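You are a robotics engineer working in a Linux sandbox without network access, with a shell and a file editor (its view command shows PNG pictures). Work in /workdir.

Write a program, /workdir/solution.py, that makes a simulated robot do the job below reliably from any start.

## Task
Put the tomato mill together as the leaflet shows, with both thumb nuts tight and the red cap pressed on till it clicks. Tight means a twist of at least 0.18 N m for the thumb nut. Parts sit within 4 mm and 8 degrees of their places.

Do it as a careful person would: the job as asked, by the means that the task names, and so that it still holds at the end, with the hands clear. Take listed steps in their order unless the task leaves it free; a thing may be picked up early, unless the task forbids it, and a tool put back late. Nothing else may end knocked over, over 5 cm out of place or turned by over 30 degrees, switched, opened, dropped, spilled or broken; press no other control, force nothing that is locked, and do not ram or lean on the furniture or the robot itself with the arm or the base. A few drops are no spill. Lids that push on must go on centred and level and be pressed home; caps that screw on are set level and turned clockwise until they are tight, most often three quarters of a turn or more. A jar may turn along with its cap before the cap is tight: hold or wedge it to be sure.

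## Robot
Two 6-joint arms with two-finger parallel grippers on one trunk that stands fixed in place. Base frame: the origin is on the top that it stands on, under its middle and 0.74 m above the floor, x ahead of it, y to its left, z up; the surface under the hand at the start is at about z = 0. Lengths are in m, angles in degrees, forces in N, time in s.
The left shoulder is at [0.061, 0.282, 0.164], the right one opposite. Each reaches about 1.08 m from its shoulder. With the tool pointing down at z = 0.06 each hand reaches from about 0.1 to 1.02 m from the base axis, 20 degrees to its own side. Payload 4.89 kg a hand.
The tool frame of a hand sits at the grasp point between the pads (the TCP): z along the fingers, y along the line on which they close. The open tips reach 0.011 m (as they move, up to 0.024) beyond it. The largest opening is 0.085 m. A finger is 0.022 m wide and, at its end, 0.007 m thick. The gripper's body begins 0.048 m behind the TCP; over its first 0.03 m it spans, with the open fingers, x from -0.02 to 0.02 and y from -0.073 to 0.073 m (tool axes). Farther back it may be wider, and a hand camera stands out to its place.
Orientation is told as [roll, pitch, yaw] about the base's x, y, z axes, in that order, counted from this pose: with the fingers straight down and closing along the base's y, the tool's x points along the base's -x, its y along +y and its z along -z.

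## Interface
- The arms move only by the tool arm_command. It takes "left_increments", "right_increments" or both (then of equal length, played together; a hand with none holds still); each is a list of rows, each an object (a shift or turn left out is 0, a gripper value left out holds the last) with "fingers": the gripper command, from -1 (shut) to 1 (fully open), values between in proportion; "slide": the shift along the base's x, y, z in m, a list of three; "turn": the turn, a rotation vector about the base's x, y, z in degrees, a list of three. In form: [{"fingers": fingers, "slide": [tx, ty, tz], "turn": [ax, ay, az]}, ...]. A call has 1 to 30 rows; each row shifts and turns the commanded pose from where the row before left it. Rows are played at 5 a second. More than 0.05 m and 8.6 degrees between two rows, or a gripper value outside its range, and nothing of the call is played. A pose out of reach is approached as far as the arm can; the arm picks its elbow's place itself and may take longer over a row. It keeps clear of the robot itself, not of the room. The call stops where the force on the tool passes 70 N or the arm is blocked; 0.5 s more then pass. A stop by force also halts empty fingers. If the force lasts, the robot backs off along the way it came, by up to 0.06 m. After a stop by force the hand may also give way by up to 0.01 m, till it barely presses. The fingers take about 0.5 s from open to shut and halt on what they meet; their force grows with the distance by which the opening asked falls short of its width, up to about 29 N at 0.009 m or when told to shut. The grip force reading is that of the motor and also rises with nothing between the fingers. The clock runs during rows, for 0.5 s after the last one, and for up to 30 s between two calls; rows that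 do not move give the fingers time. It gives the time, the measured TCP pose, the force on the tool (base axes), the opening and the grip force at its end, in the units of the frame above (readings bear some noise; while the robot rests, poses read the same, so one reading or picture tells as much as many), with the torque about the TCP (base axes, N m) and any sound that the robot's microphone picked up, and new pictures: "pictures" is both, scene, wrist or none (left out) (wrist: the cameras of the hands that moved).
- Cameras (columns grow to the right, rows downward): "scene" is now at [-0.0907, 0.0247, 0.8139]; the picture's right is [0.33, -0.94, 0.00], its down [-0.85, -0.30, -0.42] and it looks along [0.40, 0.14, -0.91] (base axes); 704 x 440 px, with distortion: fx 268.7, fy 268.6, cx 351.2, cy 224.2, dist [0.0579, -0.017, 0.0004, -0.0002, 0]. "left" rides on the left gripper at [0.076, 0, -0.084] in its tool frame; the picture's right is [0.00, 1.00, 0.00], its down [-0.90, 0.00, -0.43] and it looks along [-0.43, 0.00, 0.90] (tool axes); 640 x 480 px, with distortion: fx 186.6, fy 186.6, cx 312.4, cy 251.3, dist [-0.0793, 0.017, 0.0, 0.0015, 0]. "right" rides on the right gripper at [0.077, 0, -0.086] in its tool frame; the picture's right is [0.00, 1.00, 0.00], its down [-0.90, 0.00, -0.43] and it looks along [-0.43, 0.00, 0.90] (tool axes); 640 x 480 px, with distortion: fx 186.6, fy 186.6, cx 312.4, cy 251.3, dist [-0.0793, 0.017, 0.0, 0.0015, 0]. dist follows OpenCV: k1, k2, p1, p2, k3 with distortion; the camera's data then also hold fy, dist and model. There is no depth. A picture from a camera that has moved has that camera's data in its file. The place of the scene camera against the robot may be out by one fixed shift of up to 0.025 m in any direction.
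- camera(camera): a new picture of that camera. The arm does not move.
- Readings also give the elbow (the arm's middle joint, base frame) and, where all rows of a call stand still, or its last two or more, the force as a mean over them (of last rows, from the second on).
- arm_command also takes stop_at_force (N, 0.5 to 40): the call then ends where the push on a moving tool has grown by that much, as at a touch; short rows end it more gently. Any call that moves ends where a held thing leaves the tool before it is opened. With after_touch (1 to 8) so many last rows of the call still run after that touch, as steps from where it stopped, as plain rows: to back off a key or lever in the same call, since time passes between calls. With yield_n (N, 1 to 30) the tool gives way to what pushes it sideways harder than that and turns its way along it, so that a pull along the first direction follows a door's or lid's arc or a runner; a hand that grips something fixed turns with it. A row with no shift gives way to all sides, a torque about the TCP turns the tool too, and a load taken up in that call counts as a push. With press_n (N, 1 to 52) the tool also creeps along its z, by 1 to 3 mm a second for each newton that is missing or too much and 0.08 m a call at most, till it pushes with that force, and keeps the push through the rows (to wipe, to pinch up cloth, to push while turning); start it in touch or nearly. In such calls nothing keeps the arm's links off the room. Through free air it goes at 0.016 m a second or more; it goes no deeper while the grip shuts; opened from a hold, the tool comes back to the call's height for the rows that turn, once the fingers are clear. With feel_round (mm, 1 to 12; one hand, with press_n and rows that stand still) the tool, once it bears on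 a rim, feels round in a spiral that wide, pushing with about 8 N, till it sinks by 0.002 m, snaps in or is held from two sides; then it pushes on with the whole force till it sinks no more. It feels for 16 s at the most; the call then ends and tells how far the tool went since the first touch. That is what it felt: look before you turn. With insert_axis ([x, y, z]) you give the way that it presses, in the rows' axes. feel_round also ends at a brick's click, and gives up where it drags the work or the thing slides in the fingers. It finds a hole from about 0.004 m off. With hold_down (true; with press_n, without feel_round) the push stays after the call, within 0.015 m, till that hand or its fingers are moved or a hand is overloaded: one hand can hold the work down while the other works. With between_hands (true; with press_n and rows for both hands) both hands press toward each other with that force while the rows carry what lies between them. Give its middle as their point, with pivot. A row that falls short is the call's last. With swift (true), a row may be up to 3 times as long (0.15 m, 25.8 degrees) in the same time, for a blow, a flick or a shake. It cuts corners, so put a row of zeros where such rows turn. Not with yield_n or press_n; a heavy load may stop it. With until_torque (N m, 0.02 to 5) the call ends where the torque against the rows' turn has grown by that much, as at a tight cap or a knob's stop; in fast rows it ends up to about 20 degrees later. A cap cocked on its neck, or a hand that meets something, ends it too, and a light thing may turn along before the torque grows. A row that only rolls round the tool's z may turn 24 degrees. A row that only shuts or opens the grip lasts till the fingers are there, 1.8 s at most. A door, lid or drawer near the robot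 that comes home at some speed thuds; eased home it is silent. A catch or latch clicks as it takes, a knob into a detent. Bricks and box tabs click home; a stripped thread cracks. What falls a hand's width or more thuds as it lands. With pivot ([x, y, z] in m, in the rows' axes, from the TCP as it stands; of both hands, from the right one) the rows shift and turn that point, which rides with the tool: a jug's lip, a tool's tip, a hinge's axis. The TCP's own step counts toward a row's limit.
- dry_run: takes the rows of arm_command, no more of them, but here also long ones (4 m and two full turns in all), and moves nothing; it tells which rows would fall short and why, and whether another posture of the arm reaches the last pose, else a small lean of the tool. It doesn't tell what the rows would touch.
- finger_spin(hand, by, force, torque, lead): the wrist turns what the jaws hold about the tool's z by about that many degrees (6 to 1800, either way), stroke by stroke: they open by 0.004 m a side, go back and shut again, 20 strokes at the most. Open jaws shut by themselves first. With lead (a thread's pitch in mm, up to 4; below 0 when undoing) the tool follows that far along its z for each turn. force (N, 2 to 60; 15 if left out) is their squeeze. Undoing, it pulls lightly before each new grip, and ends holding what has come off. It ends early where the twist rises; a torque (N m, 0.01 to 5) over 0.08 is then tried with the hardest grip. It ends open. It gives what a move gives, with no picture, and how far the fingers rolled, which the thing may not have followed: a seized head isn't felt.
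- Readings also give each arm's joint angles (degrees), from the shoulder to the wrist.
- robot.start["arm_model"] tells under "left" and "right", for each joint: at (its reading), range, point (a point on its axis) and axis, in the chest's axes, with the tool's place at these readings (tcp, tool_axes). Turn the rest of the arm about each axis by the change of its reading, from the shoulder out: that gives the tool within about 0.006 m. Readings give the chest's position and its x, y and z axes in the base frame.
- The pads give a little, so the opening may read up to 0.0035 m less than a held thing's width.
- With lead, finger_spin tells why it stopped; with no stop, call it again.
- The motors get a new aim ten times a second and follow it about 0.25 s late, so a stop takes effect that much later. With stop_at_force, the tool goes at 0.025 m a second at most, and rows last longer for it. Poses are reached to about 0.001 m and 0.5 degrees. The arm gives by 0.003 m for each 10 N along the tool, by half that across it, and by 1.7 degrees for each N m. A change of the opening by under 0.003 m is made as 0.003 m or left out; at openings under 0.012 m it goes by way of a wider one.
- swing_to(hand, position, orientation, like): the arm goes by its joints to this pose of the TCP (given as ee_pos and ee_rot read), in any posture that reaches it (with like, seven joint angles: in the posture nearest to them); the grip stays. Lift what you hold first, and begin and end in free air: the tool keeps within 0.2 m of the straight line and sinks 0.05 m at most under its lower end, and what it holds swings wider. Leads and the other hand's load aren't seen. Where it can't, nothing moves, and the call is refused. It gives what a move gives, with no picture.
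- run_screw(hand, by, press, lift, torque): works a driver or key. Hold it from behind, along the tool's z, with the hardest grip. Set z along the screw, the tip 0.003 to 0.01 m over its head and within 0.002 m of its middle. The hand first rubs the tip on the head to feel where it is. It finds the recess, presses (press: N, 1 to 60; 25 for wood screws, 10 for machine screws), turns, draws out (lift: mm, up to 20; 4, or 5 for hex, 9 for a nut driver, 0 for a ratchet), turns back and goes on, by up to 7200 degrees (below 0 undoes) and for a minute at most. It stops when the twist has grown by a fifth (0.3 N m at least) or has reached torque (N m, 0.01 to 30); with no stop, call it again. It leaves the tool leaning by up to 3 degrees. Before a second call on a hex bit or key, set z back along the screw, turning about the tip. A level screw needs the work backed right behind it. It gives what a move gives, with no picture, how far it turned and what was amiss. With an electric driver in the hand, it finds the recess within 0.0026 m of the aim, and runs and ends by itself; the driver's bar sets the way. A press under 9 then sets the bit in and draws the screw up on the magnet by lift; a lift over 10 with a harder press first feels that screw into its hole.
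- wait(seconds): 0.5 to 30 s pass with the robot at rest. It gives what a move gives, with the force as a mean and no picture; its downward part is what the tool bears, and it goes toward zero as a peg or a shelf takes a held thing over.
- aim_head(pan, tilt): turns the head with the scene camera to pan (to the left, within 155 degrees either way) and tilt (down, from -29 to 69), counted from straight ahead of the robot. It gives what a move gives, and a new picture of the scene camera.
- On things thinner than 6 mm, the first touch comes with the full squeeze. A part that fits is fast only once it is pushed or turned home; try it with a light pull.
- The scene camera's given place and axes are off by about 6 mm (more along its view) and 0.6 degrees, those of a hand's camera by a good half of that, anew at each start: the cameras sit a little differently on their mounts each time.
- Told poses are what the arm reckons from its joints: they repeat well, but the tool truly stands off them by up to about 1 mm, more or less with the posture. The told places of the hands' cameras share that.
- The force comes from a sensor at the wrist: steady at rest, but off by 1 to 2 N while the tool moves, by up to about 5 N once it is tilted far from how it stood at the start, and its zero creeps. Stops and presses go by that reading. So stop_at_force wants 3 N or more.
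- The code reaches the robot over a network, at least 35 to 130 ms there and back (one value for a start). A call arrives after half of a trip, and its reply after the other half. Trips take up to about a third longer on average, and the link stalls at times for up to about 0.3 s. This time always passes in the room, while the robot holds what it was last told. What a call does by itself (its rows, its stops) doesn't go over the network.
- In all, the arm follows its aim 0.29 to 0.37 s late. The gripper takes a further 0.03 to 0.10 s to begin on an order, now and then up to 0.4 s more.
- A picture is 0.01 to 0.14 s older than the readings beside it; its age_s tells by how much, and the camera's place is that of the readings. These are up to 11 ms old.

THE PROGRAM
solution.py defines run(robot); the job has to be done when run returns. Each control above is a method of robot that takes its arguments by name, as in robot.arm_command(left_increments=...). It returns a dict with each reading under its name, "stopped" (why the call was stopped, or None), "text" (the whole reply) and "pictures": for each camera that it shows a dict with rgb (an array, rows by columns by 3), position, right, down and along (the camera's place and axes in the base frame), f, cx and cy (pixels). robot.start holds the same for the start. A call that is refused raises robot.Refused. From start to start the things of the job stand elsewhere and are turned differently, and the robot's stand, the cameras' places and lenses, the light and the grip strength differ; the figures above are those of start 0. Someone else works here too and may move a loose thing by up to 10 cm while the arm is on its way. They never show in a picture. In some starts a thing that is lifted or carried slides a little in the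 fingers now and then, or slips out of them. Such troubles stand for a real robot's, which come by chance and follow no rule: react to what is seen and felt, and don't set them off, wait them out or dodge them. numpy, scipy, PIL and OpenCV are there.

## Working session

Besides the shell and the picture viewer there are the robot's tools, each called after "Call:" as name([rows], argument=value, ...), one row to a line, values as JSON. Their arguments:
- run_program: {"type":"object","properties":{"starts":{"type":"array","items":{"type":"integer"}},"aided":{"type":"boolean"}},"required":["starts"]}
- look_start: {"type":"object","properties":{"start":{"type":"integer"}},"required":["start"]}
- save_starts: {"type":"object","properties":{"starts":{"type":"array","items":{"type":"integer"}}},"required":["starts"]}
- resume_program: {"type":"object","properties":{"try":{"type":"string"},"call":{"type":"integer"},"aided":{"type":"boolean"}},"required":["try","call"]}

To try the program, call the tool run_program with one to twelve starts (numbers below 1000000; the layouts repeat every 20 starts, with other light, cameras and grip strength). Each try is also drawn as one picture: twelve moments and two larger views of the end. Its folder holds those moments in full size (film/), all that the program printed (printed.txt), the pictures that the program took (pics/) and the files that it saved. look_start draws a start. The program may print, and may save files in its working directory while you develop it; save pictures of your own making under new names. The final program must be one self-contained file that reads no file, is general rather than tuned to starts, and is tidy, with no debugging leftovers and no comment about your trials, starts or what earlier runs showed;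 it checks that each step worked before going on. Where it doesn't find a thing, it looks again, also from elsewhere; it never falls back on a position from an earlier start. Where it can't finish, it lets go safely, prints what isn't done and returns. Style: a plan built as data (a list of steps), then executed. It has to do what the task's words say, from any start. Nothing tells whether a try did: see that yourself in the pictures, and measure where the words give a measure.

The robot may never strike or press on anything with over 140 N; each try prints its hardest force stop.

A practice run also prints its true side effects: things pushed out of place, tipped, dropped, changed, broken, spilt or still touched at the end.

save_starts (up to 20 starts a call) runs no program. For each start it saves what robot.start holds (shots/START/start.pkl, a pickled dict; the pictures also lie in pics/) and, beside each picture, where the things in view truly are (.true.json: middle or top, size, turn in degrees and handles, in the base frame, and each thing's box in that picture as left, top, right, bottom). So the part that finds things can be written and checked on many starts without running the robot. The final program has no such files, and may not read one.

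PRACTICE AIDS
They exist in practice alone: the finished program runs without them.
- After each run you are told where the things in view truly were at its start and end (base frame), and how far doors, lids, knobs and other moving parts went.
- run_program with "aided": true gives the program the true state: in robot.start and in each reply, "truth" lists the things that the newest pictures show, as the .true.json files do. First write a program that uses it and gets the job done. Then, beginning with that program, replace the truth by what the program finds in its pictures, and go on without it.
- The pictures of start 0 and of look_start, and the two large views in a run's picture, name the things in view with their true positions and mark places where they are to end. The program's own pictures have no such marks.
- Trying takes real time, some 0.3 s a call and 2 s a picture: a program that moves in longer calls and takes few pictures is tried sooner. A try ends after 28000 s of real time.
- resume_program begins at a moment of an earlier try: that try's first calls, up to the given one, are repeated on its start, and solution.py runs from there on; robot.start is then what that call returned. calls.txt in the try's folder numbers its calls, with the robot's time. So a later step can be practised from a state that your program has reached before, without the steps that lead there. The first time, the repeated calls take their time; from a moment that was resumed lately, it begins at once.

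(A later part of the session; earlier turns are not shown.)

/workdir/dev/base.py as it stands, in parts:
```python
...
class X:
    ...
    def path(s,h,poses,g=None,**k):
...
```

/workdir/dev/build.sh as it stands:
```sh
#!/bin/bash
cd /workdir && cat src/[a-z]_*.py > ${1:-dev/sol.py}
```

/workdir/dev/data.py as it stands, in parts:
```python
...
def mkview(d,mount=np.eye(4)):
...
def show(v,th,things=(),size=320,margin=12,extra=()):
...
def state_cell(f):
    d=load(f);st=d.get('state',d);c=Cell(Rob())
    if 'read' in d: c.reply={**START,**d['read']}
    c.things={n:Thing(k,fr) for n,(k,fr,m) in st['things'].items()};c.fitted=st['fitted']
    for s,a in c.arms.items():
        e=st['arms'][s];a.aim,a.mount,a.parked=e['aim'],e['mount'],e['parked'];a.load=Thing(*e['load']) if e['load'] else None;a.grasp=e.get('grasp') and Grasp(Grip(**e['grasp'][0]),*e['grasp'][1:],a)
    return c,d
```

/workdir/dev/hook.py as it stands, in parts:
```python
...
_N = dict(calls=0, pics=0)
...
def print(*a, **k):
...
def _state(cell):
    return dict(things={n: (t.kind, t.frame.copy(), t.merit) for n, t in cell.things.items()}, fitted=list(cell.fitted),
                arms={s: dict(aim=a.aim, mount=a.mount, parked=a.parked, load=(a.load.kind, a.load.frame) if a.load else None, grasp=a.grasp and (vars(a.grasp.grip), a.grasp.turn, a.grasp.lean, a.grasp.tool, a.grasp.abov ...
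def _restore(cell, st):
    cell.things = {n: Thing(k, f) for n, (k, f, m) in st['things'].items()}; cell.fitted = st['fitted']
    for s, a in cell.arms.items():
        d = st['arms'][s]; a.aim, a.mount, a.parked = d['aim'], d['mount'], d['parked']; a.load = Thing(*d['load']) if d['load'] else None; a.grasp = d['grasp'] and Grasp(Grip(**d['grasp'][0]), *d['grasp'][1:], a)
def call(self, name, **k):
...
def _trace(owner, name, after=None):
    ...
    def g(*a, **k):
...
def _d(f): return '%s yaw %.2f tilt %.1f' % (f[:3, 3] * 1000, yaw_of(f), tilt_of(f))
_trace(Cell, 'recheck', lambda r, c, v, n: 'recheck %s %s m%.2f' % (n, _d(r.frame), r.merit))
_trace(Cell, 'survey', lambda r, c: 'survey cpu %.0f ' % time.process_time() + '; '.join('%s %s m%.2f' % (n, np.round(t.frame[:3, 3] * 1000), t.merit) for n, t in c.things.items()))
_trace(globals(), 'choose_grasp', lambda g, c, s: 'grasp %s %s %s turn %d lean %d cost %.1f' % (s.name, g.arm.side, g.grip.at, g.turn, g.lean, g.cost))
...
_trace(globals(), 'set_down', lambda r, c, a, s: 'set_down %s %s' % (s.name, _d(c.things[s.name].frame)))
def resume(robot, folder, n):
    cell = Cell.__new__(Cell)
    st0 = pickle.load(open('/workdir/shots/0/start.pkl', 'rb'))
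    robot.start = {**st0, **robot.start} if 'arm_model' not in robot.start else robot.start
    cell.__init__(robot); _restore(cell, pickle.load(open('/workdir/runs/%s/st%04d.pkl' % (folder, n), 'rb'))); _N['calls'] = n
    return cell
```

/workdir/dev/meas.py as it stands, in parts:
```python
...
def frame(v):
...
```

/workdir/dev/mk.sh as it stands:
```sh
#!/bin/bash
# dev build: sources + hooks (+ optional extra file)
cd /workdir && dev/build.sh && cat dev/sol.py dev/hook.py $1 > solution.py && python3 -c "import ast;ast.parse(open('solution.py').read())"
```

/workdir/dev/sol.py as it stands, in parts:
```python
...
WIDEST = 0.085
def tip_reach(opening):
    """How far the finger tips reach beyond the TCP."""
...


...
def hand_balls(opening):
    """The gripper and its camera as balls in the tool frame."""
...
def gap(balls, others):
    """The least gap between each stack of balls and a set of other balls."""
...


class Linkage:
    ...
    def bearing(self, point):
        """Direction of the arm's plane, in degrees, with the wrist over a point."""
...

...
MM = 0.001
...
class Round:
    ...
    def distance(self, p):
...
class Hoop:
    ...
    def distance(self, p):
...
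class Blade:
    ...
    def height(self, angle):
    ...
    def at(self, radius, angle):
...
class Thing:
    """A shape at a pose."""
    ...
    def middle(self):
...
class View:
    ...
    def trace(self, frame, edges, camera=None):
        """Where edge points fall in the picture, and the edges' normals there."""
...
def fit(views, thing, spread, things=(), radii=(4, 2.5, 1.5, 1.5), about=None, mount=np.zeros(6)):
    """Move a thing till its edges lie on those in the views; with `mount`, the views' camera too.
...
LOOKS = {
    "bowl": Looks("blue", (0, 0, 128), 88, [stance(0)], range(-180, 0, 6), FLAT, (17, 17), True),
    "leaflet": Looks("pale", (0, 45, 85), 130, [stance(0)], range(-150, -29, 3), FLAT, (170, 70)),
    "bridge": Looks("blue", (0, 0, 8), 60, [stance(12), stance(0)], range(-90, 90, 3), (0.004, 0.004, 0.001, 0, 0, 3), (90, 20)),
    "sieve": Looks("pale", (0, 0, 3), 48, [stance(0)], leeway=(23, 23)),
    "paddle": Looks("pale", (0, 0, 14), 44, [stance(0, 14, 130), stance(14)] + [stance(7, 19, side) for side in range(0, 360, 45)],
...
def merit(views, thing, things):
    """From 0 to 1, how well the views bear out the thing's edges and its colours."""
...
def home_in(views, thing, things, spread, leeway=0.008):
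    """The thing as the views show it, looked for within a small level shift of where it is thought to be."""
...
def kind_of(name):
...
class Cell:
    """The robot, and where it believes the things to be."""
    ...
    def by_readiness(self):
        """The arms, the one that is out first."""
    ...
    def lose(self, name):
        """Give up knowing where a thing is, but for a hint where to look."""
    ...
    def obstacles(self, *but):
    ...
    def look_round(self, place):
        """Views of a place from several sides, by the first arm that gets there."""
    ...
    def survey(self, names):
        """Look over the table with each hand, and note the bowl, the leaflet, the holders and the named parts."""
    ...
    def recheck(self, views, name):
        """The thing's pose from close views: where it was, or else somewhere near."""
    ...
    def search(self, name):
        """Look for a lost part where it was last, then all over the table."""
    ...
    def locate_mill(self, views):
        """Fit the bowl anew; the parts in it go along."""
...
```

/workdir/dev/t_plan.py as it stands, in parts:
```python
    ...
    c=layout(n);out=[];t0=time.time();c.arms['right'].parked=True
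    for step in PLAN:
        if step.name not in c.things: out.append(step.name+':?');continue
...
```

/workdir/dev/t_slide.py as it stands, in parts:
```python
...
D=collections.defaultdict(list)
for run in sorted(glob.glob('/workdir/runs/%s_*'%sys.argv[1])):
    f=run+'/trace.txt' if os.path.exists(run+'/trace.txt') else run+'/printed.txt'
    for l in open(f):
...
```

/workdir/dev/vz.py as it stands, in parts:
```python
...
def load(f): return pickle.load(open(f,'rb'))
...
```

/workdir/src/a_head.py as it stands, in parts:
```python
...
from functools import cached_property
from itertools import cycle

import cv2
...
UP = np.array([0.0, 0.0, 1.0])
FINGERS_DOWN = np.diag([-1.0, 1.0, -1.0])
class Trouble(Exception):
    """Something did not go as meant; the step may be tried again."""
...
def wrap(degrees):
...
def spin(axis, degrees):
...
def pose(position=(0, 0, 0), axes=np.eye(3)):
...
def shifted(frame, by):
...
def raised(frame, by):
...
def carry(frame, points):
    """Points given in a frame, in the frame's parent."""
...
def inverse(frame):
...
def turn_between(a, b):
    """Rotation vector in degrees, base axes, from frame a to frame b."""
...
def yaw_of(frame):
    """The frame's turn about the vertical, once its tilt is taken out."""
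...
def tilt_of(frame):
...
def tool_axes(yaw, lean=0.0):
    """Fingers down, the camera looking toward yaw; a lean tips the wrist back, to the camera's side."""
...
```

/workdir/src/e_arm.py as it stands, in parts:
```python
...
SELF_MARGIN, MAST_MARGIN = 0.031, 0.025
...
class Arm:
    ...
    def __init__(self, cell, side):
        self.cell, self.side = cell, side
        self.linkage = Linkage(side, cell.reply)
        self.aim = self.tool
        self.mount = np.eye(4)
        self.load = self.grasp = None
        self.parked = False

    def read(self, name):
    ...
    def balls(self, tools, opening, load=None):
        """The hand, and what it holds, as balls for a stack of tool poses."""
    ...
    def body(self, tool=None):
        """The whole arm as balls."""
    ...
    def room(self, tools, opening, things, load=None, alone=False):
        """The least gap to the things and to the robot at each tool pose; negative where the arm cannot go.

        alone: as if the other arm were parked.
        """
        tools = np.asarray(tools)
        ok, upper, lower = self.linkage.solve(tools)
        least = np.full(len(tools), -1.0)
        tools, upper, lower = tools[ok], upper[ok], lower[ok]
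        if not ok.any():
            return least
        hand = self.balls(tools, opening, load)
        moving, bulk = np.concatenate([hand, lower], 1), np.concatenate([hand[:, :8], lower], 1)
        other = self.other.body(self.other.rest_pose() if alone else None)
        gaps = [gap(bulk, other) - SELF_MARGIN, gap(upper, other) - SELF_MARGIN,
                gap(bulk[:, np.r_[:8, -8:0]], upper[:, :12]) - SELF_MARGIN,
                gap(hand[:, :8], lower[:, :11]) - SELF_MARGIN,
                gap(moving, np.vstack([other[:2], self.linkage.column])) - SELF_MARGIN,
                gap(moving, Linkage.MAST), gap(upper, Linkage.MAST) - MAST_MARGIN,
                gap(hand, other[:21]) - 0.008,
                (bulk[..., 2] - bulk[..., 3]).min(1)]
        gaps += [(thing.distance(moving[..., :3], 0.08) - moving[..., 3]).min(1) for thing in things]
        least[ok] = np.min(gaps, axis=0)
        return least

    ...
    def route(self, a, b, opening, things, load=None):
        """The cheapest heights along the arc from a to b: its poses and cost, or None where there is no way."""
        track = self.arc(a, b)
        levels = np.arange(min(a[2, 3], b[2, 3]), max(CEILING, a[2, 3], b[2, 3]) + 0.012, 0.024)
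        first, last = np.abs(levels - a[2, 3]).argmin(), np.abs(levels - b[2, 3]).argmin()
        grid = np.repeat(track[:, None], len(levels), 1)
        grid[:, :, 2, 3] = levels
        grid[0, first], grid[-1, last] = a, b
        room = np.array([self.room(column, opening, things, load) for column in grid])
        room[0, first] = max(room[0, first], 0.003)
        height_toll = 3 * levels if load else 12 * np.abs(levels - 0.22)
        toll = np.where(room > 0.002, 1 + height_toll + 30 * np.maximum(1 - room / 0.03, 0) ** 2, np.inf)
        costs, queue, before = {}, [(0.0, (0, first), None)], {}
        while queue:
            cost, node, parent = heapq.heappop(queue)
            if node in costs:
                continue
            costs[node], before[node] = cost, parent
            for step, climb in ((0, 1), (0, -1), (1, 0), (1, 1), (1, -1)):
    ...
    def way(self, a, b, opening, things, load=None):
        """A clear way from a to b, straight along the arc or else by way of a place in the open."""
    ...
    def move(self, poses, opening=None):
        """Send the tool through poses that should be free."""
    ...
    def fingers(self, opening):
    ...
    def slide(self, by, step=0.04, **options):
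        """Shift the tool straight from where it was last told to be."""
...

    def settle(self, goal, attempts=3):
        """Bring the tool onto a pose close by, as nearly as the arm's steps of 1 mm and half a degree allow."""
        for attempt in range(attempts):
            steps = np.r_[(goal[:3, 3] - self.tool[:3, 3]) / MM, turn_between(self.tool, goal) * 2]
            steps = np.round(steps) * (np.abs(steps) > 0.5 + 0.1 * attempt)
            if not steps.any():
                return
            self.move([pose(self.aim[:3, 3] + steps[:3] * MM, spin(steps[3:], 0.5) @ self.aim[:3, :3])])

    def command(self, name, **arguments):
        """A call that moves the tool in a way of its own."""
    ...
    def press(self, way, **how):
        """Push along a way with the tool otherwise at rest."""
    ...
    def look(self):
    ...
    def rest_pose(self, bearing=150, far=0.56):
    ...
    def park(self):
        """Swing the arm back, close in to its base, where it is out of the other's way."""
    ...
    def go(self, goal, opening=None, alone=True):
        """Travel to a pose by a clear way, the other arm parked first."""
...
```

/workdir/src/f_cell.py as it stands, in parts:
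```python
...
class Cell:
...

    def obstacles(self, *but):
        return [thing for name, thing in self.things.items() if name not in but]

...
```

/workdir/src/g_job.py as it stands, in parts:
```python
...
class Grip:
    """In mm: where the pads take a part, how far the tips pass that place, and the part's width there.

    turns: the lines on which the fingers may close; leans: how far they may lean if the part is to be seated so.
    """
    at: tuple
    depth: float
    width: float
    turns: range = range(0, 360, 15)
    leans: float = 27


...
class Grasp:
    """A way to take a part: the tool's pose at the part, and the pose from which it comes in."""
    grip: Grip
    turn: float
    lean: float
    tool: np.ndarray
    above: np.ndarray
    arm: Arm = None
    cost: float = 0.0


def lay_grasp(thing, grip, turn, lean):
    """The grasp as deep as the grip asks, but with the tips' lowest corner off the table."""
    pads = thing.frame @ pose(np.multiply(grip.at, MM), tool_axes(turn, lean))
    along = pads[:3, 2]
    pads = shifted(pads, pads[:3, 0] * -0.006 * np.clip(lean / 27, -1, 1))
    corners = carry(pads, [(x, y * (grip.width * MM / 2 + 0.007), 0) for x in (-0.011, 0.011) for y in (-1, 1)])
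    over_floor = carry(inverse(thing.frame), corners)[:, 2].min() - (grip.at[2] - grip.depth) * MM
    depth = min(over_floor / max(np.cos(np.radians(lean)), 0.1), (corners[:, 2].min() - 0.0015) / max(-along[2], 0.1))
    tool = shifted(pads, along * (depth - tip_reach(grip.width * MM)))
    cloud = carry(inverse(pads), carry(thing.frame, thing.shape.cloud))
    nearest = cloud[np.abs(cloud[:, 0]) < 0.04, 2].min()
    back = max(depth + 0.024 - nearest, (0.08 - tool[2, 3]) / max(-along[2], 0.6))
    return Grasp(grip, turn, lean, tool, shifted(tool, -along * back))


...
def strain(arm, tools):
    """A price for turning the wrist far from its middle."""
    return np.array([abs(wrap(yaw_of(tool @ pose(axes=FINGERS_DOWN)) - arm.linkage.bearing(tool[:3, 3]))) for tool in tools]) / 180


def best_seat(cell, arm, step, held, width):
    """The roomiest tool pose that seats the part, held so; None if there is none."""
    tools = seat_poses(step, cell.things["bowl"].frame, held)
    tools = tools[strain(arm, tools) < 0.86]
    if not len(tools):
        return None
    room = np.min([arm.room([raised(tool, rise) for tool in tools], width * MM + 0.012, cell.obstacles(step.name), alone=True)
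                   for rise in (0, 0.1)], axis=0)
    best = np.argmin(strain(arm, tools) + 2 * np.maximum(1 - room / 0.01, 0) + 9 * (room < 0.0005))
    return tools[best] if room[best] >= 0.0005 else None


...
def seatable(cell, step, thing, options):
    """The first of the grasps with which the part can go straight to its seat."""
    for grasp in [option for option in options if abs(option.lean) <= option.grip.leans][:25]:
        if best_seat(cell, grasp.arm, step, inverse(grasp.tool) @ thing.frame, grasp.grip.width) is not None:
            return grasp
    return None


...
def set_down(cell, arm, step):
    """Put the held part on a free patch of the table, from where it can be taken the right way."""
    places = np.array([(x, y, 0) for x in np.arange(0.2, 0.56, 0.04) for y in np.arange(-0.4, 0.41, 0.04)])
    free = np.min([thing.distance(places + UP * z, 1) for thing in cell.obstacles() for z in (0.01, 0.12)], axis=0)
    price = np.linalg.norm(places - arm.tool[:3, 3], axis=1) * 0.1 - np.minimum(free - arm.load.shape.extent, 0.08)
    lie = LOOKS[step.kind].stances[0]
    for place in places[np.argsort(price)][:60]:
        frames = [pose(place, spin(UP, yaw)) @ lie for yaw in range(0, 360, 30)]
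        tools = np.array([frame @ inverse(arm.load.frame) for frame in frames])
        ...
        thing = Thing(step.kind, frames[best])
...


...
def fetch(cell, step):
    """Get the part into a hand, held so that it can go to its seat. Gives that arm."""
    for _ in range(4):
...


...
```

```bash
cd /workdir; mv src/g_job.py v/g_job_023.py
cat > src/g_take.py <<'E'


# ---------------------------------------------------------------- taking hold of a part

@dataclass
class Part:
    """A part and its seat in the bowl's frame, in mm.

    entry: from how far over its seat it may touch; clear: the height at which it passes over the mill;
    yaws: the turns in which it fits; guide: the height at which it meets the paddle's shaft, if that guides it.
    """
    name: str
    seat: tuple
    entry: float
    clear: float = 180
    yaws: tuple = range(0, 360, 15)
    guide: float = None

    @property
    def kind(self):
        return kind_of(self.name)


@dataclass
class Grip:
    """In mm: where the pads take a part, how far the tips pass that place, and the part's width there.

    turns: the lines on which the fingers may close; leans: how far they may lean if the part is to be seated so.
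    """
    at: tuple
    depth: float
    width: float
    turns: range = range(0, 360, 15)
    leans: float = 27


ACROSS = range(0, 360, 180)
GRIPS = {"sieve": [Grip((0, 0, 12), 7, 22)],
         "paddle": [Grip((0, 0, 54), 14, 12.7)],
         "spring": [Grip((0, 0, 21), 10, 20.4)],
         "bridge": [Grip((x, 0, 4), 7, 26, ACROSS) for x in (0, -22, 22)],
         "nut": [Grip((0, 0, 10.5), 6, 23.8, leans=0)],
         "crank": [Grip((0, 0, 6), 4.5, 24, ACROSS, 18), Grip((68, 0, 28), 10, 24.6, leans=-1)],
         "cap": [Grip((0, 0, 8), 5.5, 21.6)]}
LEANS = range(-45, 46, 9)
FINGER_ROOM = 0.02


@dataclass
class Grasp:
    """A way to take a part: the tool's pose at the part, and the pose from which it comes in."""
    grip: Grip
    turn: float
    lean: float
    tool: np.ndarray
    above: np.ndarray
    arm: Arm = None
    cost: float = 0.0

    def near(self, other, distance, angle):
        return (np.linalg.norm((self.tool - other.tool)[:3, 3]) < distance
                and np.linalg.norm(turn_between(self.tool, other.tool)) < angle)


def lay_grasp(thing, grip, turn, lean):
    """The grasp as deep as the grip asks, but with the tips' lowest corner off the table."""
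    pads = thing.frame @ pose(np.multiply(grip.at, MM), tool_axes(turn, lean))
    along = pads[:3, 2]
    pads = shifted(pads, pads[:3, 0] * -0.006 * np.clip(lean / 27, -1, 1))
    corners = carry(pads, [(x, y * (grip.width * MM / 2 + 0.007), 0) for x in (-0.011, 0.011) for y in (-1, 1)])
    over_floor = carry(inverse(thing.frame), corners)[:, 2].min() - (grip.at[2] - grip.depth) * MM
    depth = min(over_floor / max(np.cos(np.radians(lean)), 0.1), (corners[:, 2].min() - 0.0015) / max(-along[2], 0.1))
    tool = shifted(pads, along * (depth - tip_reach(grip.width * MM)))
    cloud = carry(inverse(pads), carry(thing.frame, thing.shape.cloud))
    nearest = cloud[np.abs(cloud[:, 0]) < 0.04, 2].min()
    back = max(depth + 0.024 - nearest, (0.08 - tool[2, 3]) / max(-along[2], 0.6))
    return Grasp(grip, turn, lean, tool, shifted(tool, -along * back))


def strain(arm, tools):
    """A price for turning the wrist far from its middle."""
    return np.array([abs(wrap(yaw_of(tool @ pose(axes=FINGERS_DOWN)) - arm.linkage.bearing(tool[:3, 3]))) for tool in tools]) / 180


def best_seat(cell, arm, part, held, grip):
    """The roomiest tool pose that seats the part, held so; None if there is none."""
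    bowl = cell.things["bowl"].frame
    tools = np.array([bowl @ pose(np.multiply(part.seat, MM), spin(UP, yaw)) @ inverse(held) for yaw in part.yaws])
    tools = tools[strain(arm, tools) < 0.86]
    if not len(tools):
        return None
    room = np.min([arm.room([raised(tool, rise) for tool in tools], grip.width * MM + 0.012, cell.obstacles(part.name), alone=True)
                   for rise in (0, 0.1)], axis=0)
    best = np.argmin(strain(arm, tools) + 2 * np.maximum(1 - room / 0.01, 0) + 9 * (room < 0.0005))
    return tools[best] if room[best] >= 0.0005 else None


def grasps(cell, thing, others, leans):
    """The clear ways to take hold of a part, the cheapest first; those like a way that failed cost more."""
    found = []
    for rank, grip in enumerate(GRIPS[thing.kind]):
        options = [lay_grasp(thing, grip, turn, lean) for turn in grip.turns for lean in leans]
        options = [option for option in options if option.tool[2, 2] < -0.6]
        tools, opening = np.array([option.tool for option in options]), grip.width * MM + FINGER_ROOM
        for arm in cell.arms.values() if options else ():
            room = np.min([arm.room(stack, opening, others, alone=True) for stack in
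                           (tools, [option.above for option in options], [raised(tool, 0.04) for tool in tools])], axis=0)
            hand = arm.balls(tools, opening)
            clear = (room > 0.002) & ((thing.distance(hand[..., :3]) - hand[..., 3]).min(1) > 0.0005)
            costs = strain(arm, tools) + 4 * np.maximum(1 - room / 0.02, 0) + 1.5 * arm.parked + (rank > 0)
            for option, cost in zip(compress(options, clear), costs[clear]):
                cost += sum(1 + 3 * option.near(failed, 0.03, 40) for failed in cell.failed_grasps if failed.arm is arm)
                found.append(replace(option, arm=arm, cost=cost + abs(option.lean) / 12))
    return sorted(found, key=lambda grasp: grasp.cost)


def seatable(cell, part, thing, options):
    """The first of the grasps with which the part can go straight to its seat."""
    for grasp in [option for option in options if abs(option.lean) <= option.grip.leans][:25]:
        if best_seat(cell, grasp.arm, part, inverse(grasp.tool) @ thing.frame, grasp.grip) is not None:
            return grasp
    return None


def choose_grasp(cell, part):
    thing = cell.things[part.name]
    options = grasps(cell, thing, cell.obstacles(part.name), LEANS)
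    if not options:
        cell.lose(part.name)
        raise Trouble(f"no hand can take the {part.name}")
    direct = seatable(cell, part, thing, options)
    return direct if direct and direct.cost < options[0].cost + 6 else options[0]


def approach(cell, part):
    """Bring an open hand over the part and look at it closely. Gives the grasp that fits what it sees."""
    for _ in range(4):
        planned = choose_grasp(cell, part)
        cell.failed_grasps.append(planned)
        planned.arm.go(planned.above, planned.grip.width * MM + FINGER_ROOM)
        thing = cell.recheck([planned.arm.look()], part.name)
        grasp = replace(lay_grasp(thing, planned.grip, planned.turn, planned.lean), arm=planned.arm)
        if grasp.near(planned, 0.008, 8):
            return grasp
        cell.failed_grasps.pop()
    raise Trouble(f"the {part.name} does not keep still")


def pick(cell, part):
    """Take the part up. Gives the arm that holds it."""
    grasp = approach(cell, part)
    arm, thing = grasp.arm, cell.things[part.name]
    arm.settle(grasp.above, 1)
    cell.lose(part.name)
    if not arm.slide((grasp.tool - arm.tool)[:3, 3], 0.005, stop_at_force=5):
        raise Trouble(f"the fingers met something at the {part.name}")
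    arm.settle(grasp.tool, 1)
    arm.fingers(0)
    if not -0.004 < arm.read("opening") - grasp.grip.width * MM < 0.002:
        raise Trouble(f"the {part.name} is not between the fingers")
    held = inverse(arm.tool) @ thing.frame
    off_centre = carry(held, np.multiply(grasp.grip.at, MM))[1]
    arm.load, arm.part, arm.grasp = Thing(thing.kind, shifted(held, (0, -off_centre, 0))), part, grasp
    cell.failed_grasps.pop()
    if not arm.slide(UP * 0.04, 0.015):
        raise Trouble(f"the {part.name} did not come up")
    return arm


def let_go(cell, arm):
    cell.things[arm.part.name] = Thing(arm.load.kind, arm.tool @ arm.load.frame)
    arm.load = None
    arm.fingers(arm.grasp.grip.width * MM + 0.012)


def set_down(cell, arm):
    """Put the held part on a free patch of the table, from where it can be taken the right way."""
    part = arm.part
    places = np.array([(x, y, 0) for x in np.arange(0.2, 0.56, 0.04) for y in np.arange(-0.4, 0.41, 0.04)])
    free = np.min([thing.distance(places + UP * z, 1) for thing in cell.obstacles() for z in (0.01, 0.12)], axis=0)
    price = np.linalg.norm(places - arm.tool[:3, 3], axis=1) * 0.1 - np.minimum(free - arm.load.shape.extent, 0.08)
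    for place in places[np.argsort(price)][:60]:
        frames = [pose(place, spin(UP, yaw)) @ LOOKS[part.kind].stances[0] for yaw in range(0, 360, 30)]
        tools = np.array([frame @ inverse(arm.load.frame) for frame in frames])
        room = arm.room(tools, WIDEST, cell.obstacles(), arm.load)
        best = np.argmin(strain(arm, tools) + 9 * (room < 0.012))
        thing = Thing(part.kind, frames[best])
        if room[best] >= 0.012 and seatable(cell, part, thing, grasps(cell, thing, cell.obstacles(), (0,))):
            with suppress(NoWay):
                arm.go(raised(tools[best], 0.03))
                arm.slide(-UP * 0.05, 0.002, stop_at_force=3)
                let_go(cell, arm)
                arm.slide(-arm.aim[:3, 2] * 0.05)
                return
    raise Trouble(f"there is no free place for the {part.name}")


def fetch(cell, part):
    """Get the part into a hand, held so that it can go to its seat. Gives that arm."""
    for _ in range(4):
        if part.name not in cell.things:
            cell.search(part.name)
        arm = pick(cell, part)
        grip = arm.grasp.grip
        if abs(arm.grasp.lean) <= grip.leans and best_seat(cell, arm, part, arm.load.frame, grip) is not None:
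            return arm
        set_down(cell, arm)
    raise Trouble(f"the {part.name} cannot be taken the right way")
E
cat > src/h_seat.py <<'E'


# ---------------------------------------------------------------- putting a part on its seat

SHAFT_PLAY = (0.0015, 0.0015, 0.0003, 1, 1, 4)
HOME_WITHIN = 2.5
# Level shifts in mm by which a part that catches is tried again, the nearest first.
PECKS = sorted(((x, y, 0) for x in range(-2, 3) for y in range(-2, 3) if 0 < abs(x) + abs(y) <= 2), key=np.linalg.norm)


def weigh_up(cell, arm):
    """A picture in which the held part's pose in the fingers is found anew."""
    view, kind = arm.look(), arm.load.kind
    pads = view.tool @ pose(carry(arm.load.frame, np.multiply(arm.grasp.grip.at, MM)))
    turnable, large = len(LOOKS[kind].yaws) > 1, arm.load.shape.extent > 0.035
    spread = (0.002, 0.001, 0.002 if large else 0.0007, 0, 1.5 * turnable, 2 * turnable)
    view.load = fit([view], view.load, spread, cell.obstacles(), about=pads)[0]
    arm.load = Thing(kind, inverse(view.tool) @ view.load.frame)
    return view


def measure(cell, arm, views):
    """Look at the held part and at its seat. Gives the tool's pose with the part home."""
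    part = arm.part
    views.append(weigh_up(cell, arm))
    cell.locate_mill(views)
    seat = cell.things["bowl"].frame @ pose(np.multiply(part.seat, MM))
    if part.guide:
        paddle = cell.things["paddle"] = fit(views, cell.things["paddle"], SHAFT_PLAY, cell.obstacles("paddle"))[0]
        axis, foot = paddle.frame[:3, 2], paddle.frame[:3, 3]
        seat[:2, 3] = (foot + axis * (part.guide * MM - foot[2]) / axis[2])[:2]
        seat[:3, :3] = spin(UP, yaw_of(paddle.frame))
    now = yaw_of(views[-1].load.frame) - yaw_of(seat)
    yaw = now if len(part.yaws) > 2 else min(part.yaws, key=lambda yaw: abs(wrap(yaw - now)))
    return seat @ pose(axes=spin(UP, yaw)) @ inverse(arm.load.frame)


def line_up(cell, arm):
    """Bring the held part over its seat, looking from the side and then from close above. Gives the tool's pose at home."""
    part, views = arm.part, []
    home = best_seat(cell, arm, part, arm.load.frame, arm.grasp.grip)
    if home is None:
        raise Trouble(f"the {part.name} cannot be seated as it is held")
    clear = raised(home, (part.clear - part.seat[2]) * MM)
    arm.go(shifted(clear, clear[:3, 1] * 0.035))
    home = measure(cell, arm, views)
    arm.move([raised(home, clear[2, 3] - home[2, 3])])
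    if not arm.lower(home[2, 3] + part.entry * MM + 0.006, 0.005, 5):
        raise Trouble(f"the {part.name} met something over its seat")
    home = measure(cell, arm, views)
    arm.settle(raised(home, part.entry * MM + 0.002))
    return home


def sink(arm, home):
    """Lower the held part till it bears; if it catches, press it lightly. Gives how many mm it is short of home."""
    for pressed in (False, True):
        if pressed:
            arm.press(-UP, press_n=8)
        arm.lower(home[2, 3] - 0.004, 0.0015, 4)
        short = (arm.tool[2, 3] - home[2, 3]) / MM
        if short < HOME_WITHIN:
            break
    return short


def let_down(arm, home):
    """Lower the held part onto its seat; where it catches, lift it and try a little aside. True once it is home."""
    level = np.inf
    for _ in range(20):
        before, short = arm.tool, sink(arm, home)
        if short < HOME_WITHIN:
            return True
        if short < level - 2:
            level, centre, shifts = short, raised(before, arm.tool[2, 3] + 0.002 - before[2, 3]), list(PECKS)
        if not shifts or short > arm.part.entry + 3:
            return False
        arm.slide(UP * 0.002)
        arm.settle(shifted(centre, np.multiply(shifts.pop(0), MM)), 1)
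    return False


def insert(cell, arm):
    for _ in range(2):
        cell.heard = ""
        home = line_up(cell, arm)
        if let_down(arm, home):
            return
        arm.slide(UP * (home[2, 3] + arm.part.entry * MM + 0.012 - arm.aim[2, 3]), 0.004)
    raise Trouble(f"the {arm.part.name} does not go home")


def withdraw(arm):
    arm.slide(UP * max(0.225 - arm.aim[2, 3], 0.03), 0.02)


def on_seat(cell, part, views, height):
    """Whether the views show the part on its seat at a height in mm; if so, its pose is noted."""
    cell.locate_mill(views)
    seat = cell.things["bowl"].frame @ pose(np.multiply((*part.seat[:2], height), MM))
    rocking = 3 * (len(LOOKS[part.kind].yaws) > 1)
    thing = home_in(views, Thing(part.kind, seat), cell.obstacles(part.name), (0.0015, 0.0015, 0, rocking, rocking, rocking), 0.003)
    there = thing.merit > 0.25 and np.linalg.norm((thing.frame - seat)[:3, 3]) < 0.004 and tilt_of(thing.frame) < 8
    if there:
        cell.things[part.name] = thing
    return there


def confirm(cell, arm, part, height):
    """Draw the hand up and see that the part is on its seat, if need be from other sides."""
    withdraw(arm)
    arm.fingers(WIDEST)
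    with suppress(Trouble):
        if on_seat(cell, part, [arm.look()], height):
            return True
    return on_seat(cell, part, cell.look_round(cell.things["bowl"].middle), height)


def seat_part(cell, part):
    arm = fetch(cell, part)
    insert(cell, arm)
    let_go(cell, arm)
    if not confirm(cell, arm, part, part.seat[2]):
        cell.lose(part.name)
        raise Trouble(f"the {part.name} is not on its seat")
    cell.fitted.append(part.name)


# ---------------------------------------------------------------- making parts fast

NUT_DOWN, PITCH, NUT_OPENING = 138, 1.0, 0.038
LEAST_TWIST, TIGHT_TWIST, FIRM_TWIST = 0.19, 0.21, 0.28


def reach_over(cell, part, opening):
    """Bring the hand that is out upright over a fitted part. Gives it, and its pose with the tips at the part's foot."""
    arm = cell.by_readiness()[0]
    place = cell.things[part.name].frame[:3, 3] + UP * tip_reach(0.02)
    tools = np.array([pose(place, tool_axes(yaw)) for yaw in range(0, 360, 10)])
    room = arm.room([raised(tool, 0.02) for tool in tools], opening, cell.obstacles(part.name))
    tool = tools[np.argmin(strain(arm, tools) + 2 * np.maximum(1 - room / 0.01, 0))]
    arm.go(raised(tool, 0.045), opening)
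    return arm, tool


def tighten(cell, part):
    """Spin the nut down, counting its turns, till it is on the bridge and bears the twist."""
    arm, tool = reach_over(cell, part, NUT_OPENING)
    nut, first = cell.things[part.name], cell.things[part.name].frame[2, 3]

    def rise():
        return nut.frame[2, 3] / MM - NUT_DOWN

    def turn(degrees, torque):
        grip = raised(tool, (NUT_DOWN + max(rise(), 0) + 5.5) * MM - first)
        arm.move([grip], NUT_OPENING)
        arm.settle(grip, 2)
        reply = arm.command("finger_spin", hand=arm.side, by=degrees, lead=PITCH * np.sign(degrees), torque=torque)
        nut.frame = raised(nut.frame, -np.sign(degrees) * abs(reply["fingers rolled"]) / 360 * PITCH * MM)
        return "twist" in (reply["stopped"] or "")

    for _ in range(7):
        if turn(np.clip(rise() / PITCH * 360 + 60, 90, 800), TIGHT_TWIST if rise() > -0.3 else LEAST_TWIST):
            break
    else:
        nut.frame = raised(nut.frame, max(-rise(), 0) * MM)
        raise Trouble(f"the {part.name} does not come tight")
    if rise() > 1.5:
        turn(-200, FIRM_TWIST)
        raise Trouble(f"the {part.name} binds before it is down")
    turn(30, FIRM_TWIST)
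    if not confirm(cell, arm, part, NUT_DOWN):
        raise Trouble(f"the {part.name} is not down on the bridge")


def press_home(cell, part):
    """Press the cap with the shut finger tips, harder and harder, till it clicks."""
    arm, foot = reach_over(cell, part, 0.02)
    top = raised(foot, part_height(part))
    arm.fingers(0)
    arm.move([raised(top, 0.008)])
    arm.settle(raised(top, 0.007), 2)
    if arm.lower(top[2, 3] - 0.006, 0.001, 4):
        raise Trouble(f"the finger tips did not meet the {part.name}")
    for force in (18, 28, 40, 52):
        arm.press(-UP, press_n=force)
        if "snap" in cell.heard:
            break
    arm.slide(UP * 0.006, 0.002)
    if not confirm(cell, arm, part, part.seat[2]) or "snap" not in cell.heard:
        raise Trouble(f"the {part.name} did not click home")
E
sed -i 's/raised(foot, part_height(part))/raised(foot, cell.things[part.name].shape.cloud[:, 2].max())/' src/h_seat.py
cat > src/i_plan.py <<'E'


# ---------------------------------------------------------------- the plan

SIEVE = Part("sieve", (0, 0, 70), 9)
PADDLE = Part("paddle", (0, 0, 74.5), 14.5, yaws=(0,))
SPRING = Part("spring", (0, 0, 97.5), 67.5, guide=143)
BRIDGE = Part("bridge", (0, 0, 130), 35, yaws=(0, 180))
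FIRST_NUT = Part("first nut", (102, 0, 144), 10)
SECOND_NUT = Part("second nut", (-102, 0, 144), 10)
CRANK = Part("crank", (0, 0, 143.2), 22, yaws=(0,), guide=155)
CAP = Part("cap", (0, 0, 156), 9, clear=198, guide=162)
PARTS = (SIEVE, PADDLE, SPRING, BRIDGE, FIRST_NUT, SECOND_NUT, CRANK, CAP)


def look_over_table(cell, parts):
    cell.survey([part.name for part in parts])


def stand_clear(cell, parts):
    """Take the hands away, after a last look at the parts that show."""
    views = cell.look_round(cell.things["bowl"].middle)
    astray = [part.name for part in parts if not on_seat(cell, part, views, cell.things[part.name].frame[2, 3] / MM)]
    for arm in cell.arms.values():
        arm.park()
    if astray:
        raise Trouble("not seen in place: " + ", ".join(astray))


@dataclass
class Step:
    words: str
    action: Callable
    subject: object
    tries: int = 8


PLAN = [Step("look over the table", look_over_table, PARTS, 3),
        Step("lay the sieve plate in the bowl", seat_part, SIEVE),
        Step("stand the paddle in the sieve plate", seat_part, PADDLE),
        Step("put the spring over the shaft", seat_part, SPRING),
        Step("lay the bridge over the shaft and the studs", seat_part, BRIDGE),
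        Step("put the first thumb nut on its stud", seat_part, FIRST_NUT),
        Step("tighten the first thumb nut", tighten, FIRST_NUT, 3),
        Step("put the second thumb nut on its stud", seat_part, SECOND_NUT),
        Step("tighten the second thumb nut", tighten, SECOND_NUT, 3),
        Step("put the crank on the shaft", seat_part, CRANK),
        Step("put the cap on the shaft", seat_part, CAP),
        Step("press the cap till it clicks", press_home, CAP, 3),
        Step("look the mill over and stand clear", stand_clear, (BRIDGE, FIRST_NUT, SECOND_NUT, CRANK, CAP), 1)]


def recover(cell):
    """Get the hands empty and up in the clear, and the mill in sight."""
    for arm in cell.arms.values():
        if arm.load:
            arm.slide(UP * 0.03, 0.01)
        elif not arm.parked and arm.aim[2, 3] < 0.22:
            arm.fingers(min(arm.read("opening") + 0.012, WIDEST))
            withdraw(arm)
    if cell.mill_in_doubt:
        cell.locate_mill(cell.look_round(cell.things["bowl"].middle))
    for arm in cell.arms.values():
        if arm.load:
            set_down(cell, arm)


def carry_out(cell, step):
    """Do a step, trying again after trouble. True once it is done."""
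    cell.failed_grasps = []
    for attempt in range(step.tries):
        try:
            if attempt:
                recover(cell)
            step.action(cell, step.subject)
            return True
        except Trouble as trouble:
            print(f"Trouble in '{step.words}': {trouble}.")
    return False


def let_go_safely(cell):
    """Leave the hands empty and clear; a part with no free place is lowered onto what lies under it."""
    with suppress(Trouble):
        recover(cell)
    for arm in cell.arms.values():
        with suppress(Trouble):
            if arm.load:
                arm.lower(0.02, 0.004, 3)
                let_go(cell, arm)
            if not arm.parked:
                withdraw(arm)


def run(robot):
    cell = Cell(robot)
    for number, step in enumerate(PLAN):
        if not carry_out(cell, step):
            let_go_safely(cell)
            print("Not done: " + "; ".join(left.words for left in PLAN[number:]) + ".")
            return
    print("The tomato mill is put together.")
E
python3 - <<'E'
import re
p='/workdir/src/a_head.py';s=open(p).read()
s=s.replace("from itertools import cycle\n","from itertools import compress, cycle\nfrom typing import Callable\n");open(p,'w').write(s)
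p='/workdir/src/e_arm.py';s=open(p).read()
s=s.replace("self.load = self.grasp = None","self.load = self.part = self.grasp = None")
s=s.replace('''    def settle(self, goal, attempts=3):''','''    def lower(self, height, step, force):
        """Go straight down to a height; False if a touch of that force ends it sooner."""
        return self.slide(UP * (height - self.aim[2, 3]), step, stop_at_force=force)

    def settle(self, goal, attempts=3):''')
s=s.replace('''        moving, bulk = np.concatenate([hand, lower], 1), np.concatenate([hand[:, :8], lower], 1)
        other = self.other.body(self.other.rest_pose() if alone else None)
''','''        moving, bulk = np.concatenate([hand, lower], 1), np.concatenate([hand[:, :8], lower], 1)
        other = self.other.body(self.other.rest_pose() if alone else None)
        columns = np.vstack([other[:2], self.linkage.column])
''')
s=s.replace('''                gap(moving, np.vstack([other[:2], self.linkage.column])) - SELF_MARGIN,
''','''                gap(np.concatenate([hand[:, :len(hand_balls(opening))], lower], 1), columns) - SELF_MARGIN, gap(hand, columns),
''')
s=s.replace('''        room[0, first] = max(room[0, first], 0.003)
''','''        room[0, (room[0] < 0.003) & (room[0] > room[0, first] - 0.001)] = 0.003
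''')
open(p,'w').write(s)
E
grep -n 'lead' /workdir/dev/x_nut.py | head -3; dev/build.sh; cd dev; python3 -c "import sol"
```

```text
8:        r=arm.command('finger_spin',hand=arm.side,by=90,lead=1.0,torque=tq)
```

```bash
cd /workdir; python3 - <<'E'
p='/workdir/src/f_cell.py';s=open(p).read()
s=s.replace('''    def obstacles(self, *but):''','''    def height(self, name):
        """How high a thing's origin lies in the bowl's frame, in mm."""
        return (self.things[name].frame - self.things["bowl"].frame)[2, 3] / MM

    def obstacles(self, *but):''')
open(p,'w').write(s)
p='/workdir/src/h_seat.py';s=open(p).read()
s=s.replace('''    nut, first = cell.things[part.name], cell.things[part.name].frame[2, 3]

    def rise():
        return nut.frame[2, 3] / MM - NUT_DOWN
''','''    nut, first = cell.things[part.name], cell.height(part.name)

    def rise():
        return cell.height(part.name) - NUT_DOWN
''').replace("(NUT_DOWN + max(rise(), 0) + 5.5) * MM - first)","(NUT_DOWN + max(rise(), 0) + 5.5 - first) * MM)")
open(p,'w').write(s)
p='/workdir/src/i_plan.py';s=open(p).read()
s=s.replace("cell.things[part.name].frame[2, 3] / MM","cell.height(part.name)")
open(p,'w').write(s)
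E
dev/build.sh; cd dev; cat > t_onseat.py <<'E'
from data import *
import re,collections
np.set_printoptions(precision=2,suppress=True,linewidth=200)
D=collections.defaultdict(list)
for run in sorted(glob.glob('/workdir/runs/%s_*'%sys.argv[1])):
    f=run+'/trace.txt' if os.path.exists(run+'/trace.txt') else run+'/printed.txt';seen=set()
    for l in open(f):
        m=re.match(r'\[(\d+)\] (?:inspect|on_seat) (first nut|second nut|\w+)',l)
        if not m or m[2] in seen: continue
        seen.add(m[2]);c,d=state_cell(run+'/s%04d.pkl'%int(m[1]));arm=c.arms[d['cam']];v=mkview(d,arm.mount)
        i=[p.name for p in PARTS].index(m[2]);c.locate_mill([v])
        for tag,p in (('present',PARTS[i]),('absent',PARTS[i+1] if i<7 else None)):
            if p is None: continue
            if tag=='absent': c.things.pop(p.name,None)
            seat=c.things['bowl'].frame@pose(np.multiply(p.seat,MM));r=3*(len(LOOKS[p.kind].yaws)>1)
            th=home_in([v],Thing(p.kind,seat),c.obstacles(p.name),(.0015,.0015,0,r,r,r),.003)
            D[p.name,tag].append((th.merit,np.linalg.norm((th.frame-seat)[:3,3])*1000,tilt_of(th.frame)))
for k in sorted(D):
    a=np.array(D[k]);print(k,'merit',np.sort(a[:,0]),'off max %.1f tilt max %.1f'%(a[:,1].max(),a[:,2].max()))
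E
python3 t_onseat.py 023; sed -e 's/for step in PLAN:/for step in PARTS:/' -i t_plan.py; python3 t_plan.py
```

```text
('bridge', 'absent') merit [-0.02 -0.    0.01  0.02  0.05  0.05  0.05  0.06  0.06  0.08] off max 3.2 tilt max 4.2
('bridge', 'present') merit [0.71 0.72 0.72 0.72 0.72 0.74 0.75 0.76] off max 1.2 tilt max 0.7
('cap', 'absent') merit [0.09 0.1  0.19 0.2 ] off max 2.6 tilt max 0.0
('cap', 'present') merit [0.62 0.68 0.69] off max 1.4 tilt max 0.0
('crank', 'absent') merit [0.   0.01 0.02 0.04 0.05 0.05 0.1  0.12] off max 4.6 tilt max 4.3
('crank', 'present') merit [0.54 0.55 0.6  0.67] off max 3.9 tilt max 4.0
('first nut', 'absent') merit [-0.01 -0.   -0.    0.14  0.23  0.25  0.25  0.27] off max 3.4 tilt max 0.0
('first nut', 'present') merit [0.61 0.64 0.66 0.68 0.68 0.69 0.71 0.75] off max 1.2 tilt max 0.0
('paddle', 'absent') merit [0.31 0.32 0.32 0.33 0.34 0.34 0.36 0.37 0.38 0.39 0.42] off max 6.2 tilt max 2.8
('paddle', 'present') merit [0.6  0.61 0.62 0.64 0.64 0.66 0.66 0.66 0.68 0.69] off max 2.5 tilt max 0.8
('second nut', 'absent') merit [-0.04 -0.    0.    0.    0.    0.    0.05  0.07] off max 4.3 tilt max 0.0
('second nut', 'present') merit [0.59 0.6  0.61 0.63 0.65 0.78 0.8  0.82] off max 1.1 tilt max 0.0
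('sieve', 'present') merit [0.72 0.74 0.75 0.77 0.79 0.79 0.81 0.82 0.86 0.87 0.87] off max 2.3 tilt max 0.0
('spring', 'absent') merit [0.03 0.04 0.15 0.16 0.17 0.17 0.18 0.18 0.2  0.21] off max 4.7 tilt max 0.0
('spring', 'present') merit [0.42 0.43 0.48 0.48 0.59 0.62 0.64 0.65 0.7  0.73] off max 2.9 tilt max 0.0
0 3.1s sie:r0 pad:r0 spr:r9 bri:r0(3.0) nut:r0 nut:r0 cra:l0 cap:l18
1 3.3s sie:l18 pad:l0 spr:l0 bri:l0*(4.4) nut:l0 nut:l0 cra:l0 cap:l0
2 2.9s sie:l-9 pad:l0 spr:l0 bri:l0 nut:l0 nut:l0 cra:r0 cap:r0
3 2.9s sie:r0 pad:r0 spr:r9 bri:r9 nut:r0 nut:l0 cra:l0 cap:l0
4 2.9s sie:r9 pad:l0 spr:l0 bri:l0 nut:l0 nut:l0 cra:l18 cap:l0
5 3.0s sie:r0 pad:r18 spr:r0 bri:r0 nut:r0 nut:r0 cra:r0 cap:r0
6 2.8s sie:r0 pad:r0 spr:r9 bri:r-9(3.6) nut:r0 nut:r0 cra:l18(5.3) cap:l0
7 3.1s sie:l0 pad:l0 spr:l9 bri:l0(3.1) nut:l0 nut:l0 cra:l0 cap:l0
8 2.8s sie:r0 pad:l0 spr:l-9 bri:l0(3.1) nut:l0 nut:l0 cra:l0 cap:l0
9 2.8s sie:r0 pad:l0 spr:l0 bri:l0(3.1) nut:l0 nut:l0 cra:l0 cap:l27
10 3.1s sie:l0 pad:l0 spr:l-9 bri:l0*(4.1) nut:l0 nut:l0 cra:l0 cap:l0
11 2.7s sie:r0 pad:l0 spr:l0 bri:l0 nut:l0 nut:l0 cra:l18 cap:l18
12 3.2s sie:r0 pad:r0 spr:r0 bri:r0 nut:r0 nut:r0 cra:l0 cap:l0
13 3.2s sie:r0 pad:r0 spr:r0 bri:r0 nut:r0 nut:l0 cra:l9* RELAY cap:l0
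14 3.1s sie:r0 pad:r0 spr:r0 bri:r0 nut:r0 nut:r0 cra:l0* RELAY cap:r0
15 3.3s sie:l-9 pad:l0 spr:l0 bri:l0 nut:l18 RELAY nut:l0 cra:l0 cap:l0
16 3.1s sie:r9 pad:r0 spr:r0 bri:r0*(4.5) nut:r0 nut:r0 cra:l0 cap:l0
17 3.1s sie:l0 pad:l0 spr:l18 bri:l0 nut:l0 nut:l0 cra:l0 cap:l0
18 3.4s sie:l-9 pad:l0 spr:l0 bri:l0(3.1) nut:l0 nut:l0 cra:l0 cap:l0
19 3.1s sie:l-9 pad:l0 spr:l0 bri:l0(3.0) nut:l0 nut:l0 cra:l18* RELAY cap:l0
```

```bash
cd /workdir; python3 - <<'E'
p='/workdir/src/h_seat.py';s=open(p).read()
s=s.replace("there = thing.merit > 0.25 and np.linalg.norm((thing.frame - seat)[:3, 3]) < 0.004","there = thing.merit > 0.33 and np.linalg.norm((thing.frame - seat)[:3, 3]) < 0.005")
open(p,'w').write(s)
p='/workdir/dev/hook.py';s=open(p).read()
a=s.index("_trace(Cell, 'survey'");b=s.index("def resume(")
s=s[:a]+'''_trace(Cell, 'survey', lambda r, c, n: 'survey cpu %.0f ' % time.process_time() + '; '.join('%s %s m%.2f' % (n, np.round(t.frame[:3, 3] * 1000), t.merit) for n, t in c.things.items()))
_trace(globals(), 'choose_grasp', lambda g, c, s: 'grasp %s %s %s turn %d lean %d cost %.1f' % (s.name, g.arm.side, g.grip.at, g.turn, g.lean, g.cost))
_trace(globals(), 'pick', lambda a, c, s: 'picked %s opening %.1f t=%.0f held %s' % (s.name, a.read('opening') * 1000, c.reply['clock'], _d(pose(axes=FINGERS_DOWN) @ a.load.frame)))
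_trace(globals(), 'measure', lambda h, c, a, v: 'measure held %s m%.2f | bowl %s m%.2f%s' % (_d(pose(axes=FINGERS_DOWN) @ a.load.frame), merit(v[-1:], Thing(a.load.kind, v[-1].load.frame), c.obstacles()), _d(c.things['bowl'].frame), c.things['bowl'].merit, ' | onto ' + _d(inverse(c.things['bowl'].frame) @ c.things['paddle'].frame) if a.part.guide else ''))
_trace(globals(), 'sink', lambda r, a, h: 'sink %s short %.1f off %s F %s' % (a.part.name, r, (a.tool - h)[:2, 3] * 1000, a.read('wrist_force')))
_trace(globals(), 'let_down', lambda r, a, h: 'let_down %s off %s' % (r, (a.tool - h)[:3, 3] * 1000))
_home_in = home_in
def home_in(*a, **k):
    _N['thing'] = _home_in(*a, **k); return _N['thing']
_trace(globals(), 'on_seat', lambda r, c, s, v, h: 'on_seat %s %s views %d %s m%.2f bowl m%.2f t=%.0f' % (s.name, r, len(v), _d(inverse(c.things['bowl'].frame) @ _N['thing'].frame), _N['thing'].merit, c.things['bowl'].merit, c.reply['clock']))
_trace(Cell, 'search', lambda r, c, n: 'search %s %s m%.2f' % (n, _d(c.things[n].frame), c.things[n].merit))
_trace(globals(), 'set_down', lambda r, c, a: 'set_down %s %s' % (a.part.name, _d(c.things[a.part.name].frame)))
'''+s[b:]
s=s.replace("grasp=a.grasp and (vars","part=a.part and a.part.name, grasp=a.grasp and (vars")
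s=s.replace("a.load = Thing(*d['load']) if d['load'] else None;","a.load = Thing(*d['load']) if d['load'] else None; a.part = {p.name: p for p in PARTS}.get(d.get('part'));")
open(p,'w').write(s)
p='/workdir/dev/data.py';s=open(p).read()
s=s.replace("a.load=Thing(*e['load']) if e['load'] else None;","a.load=Thing(*e['load']) if e['load'] else None;a.part={p.name:p for p in PARTS}.get(e.get('part'));")
open(p,'w').write(s)
E
cat dev/t_find2.py | grep -n PARTS; dev/mk.sh
```

```text
7:    for k in ['bowl','leaflet']+[kind_of(n) for n in PARTS]+['paddle holder']:
20:        for k in [kind_of(n) for n in PARTS[:-1]]:
```

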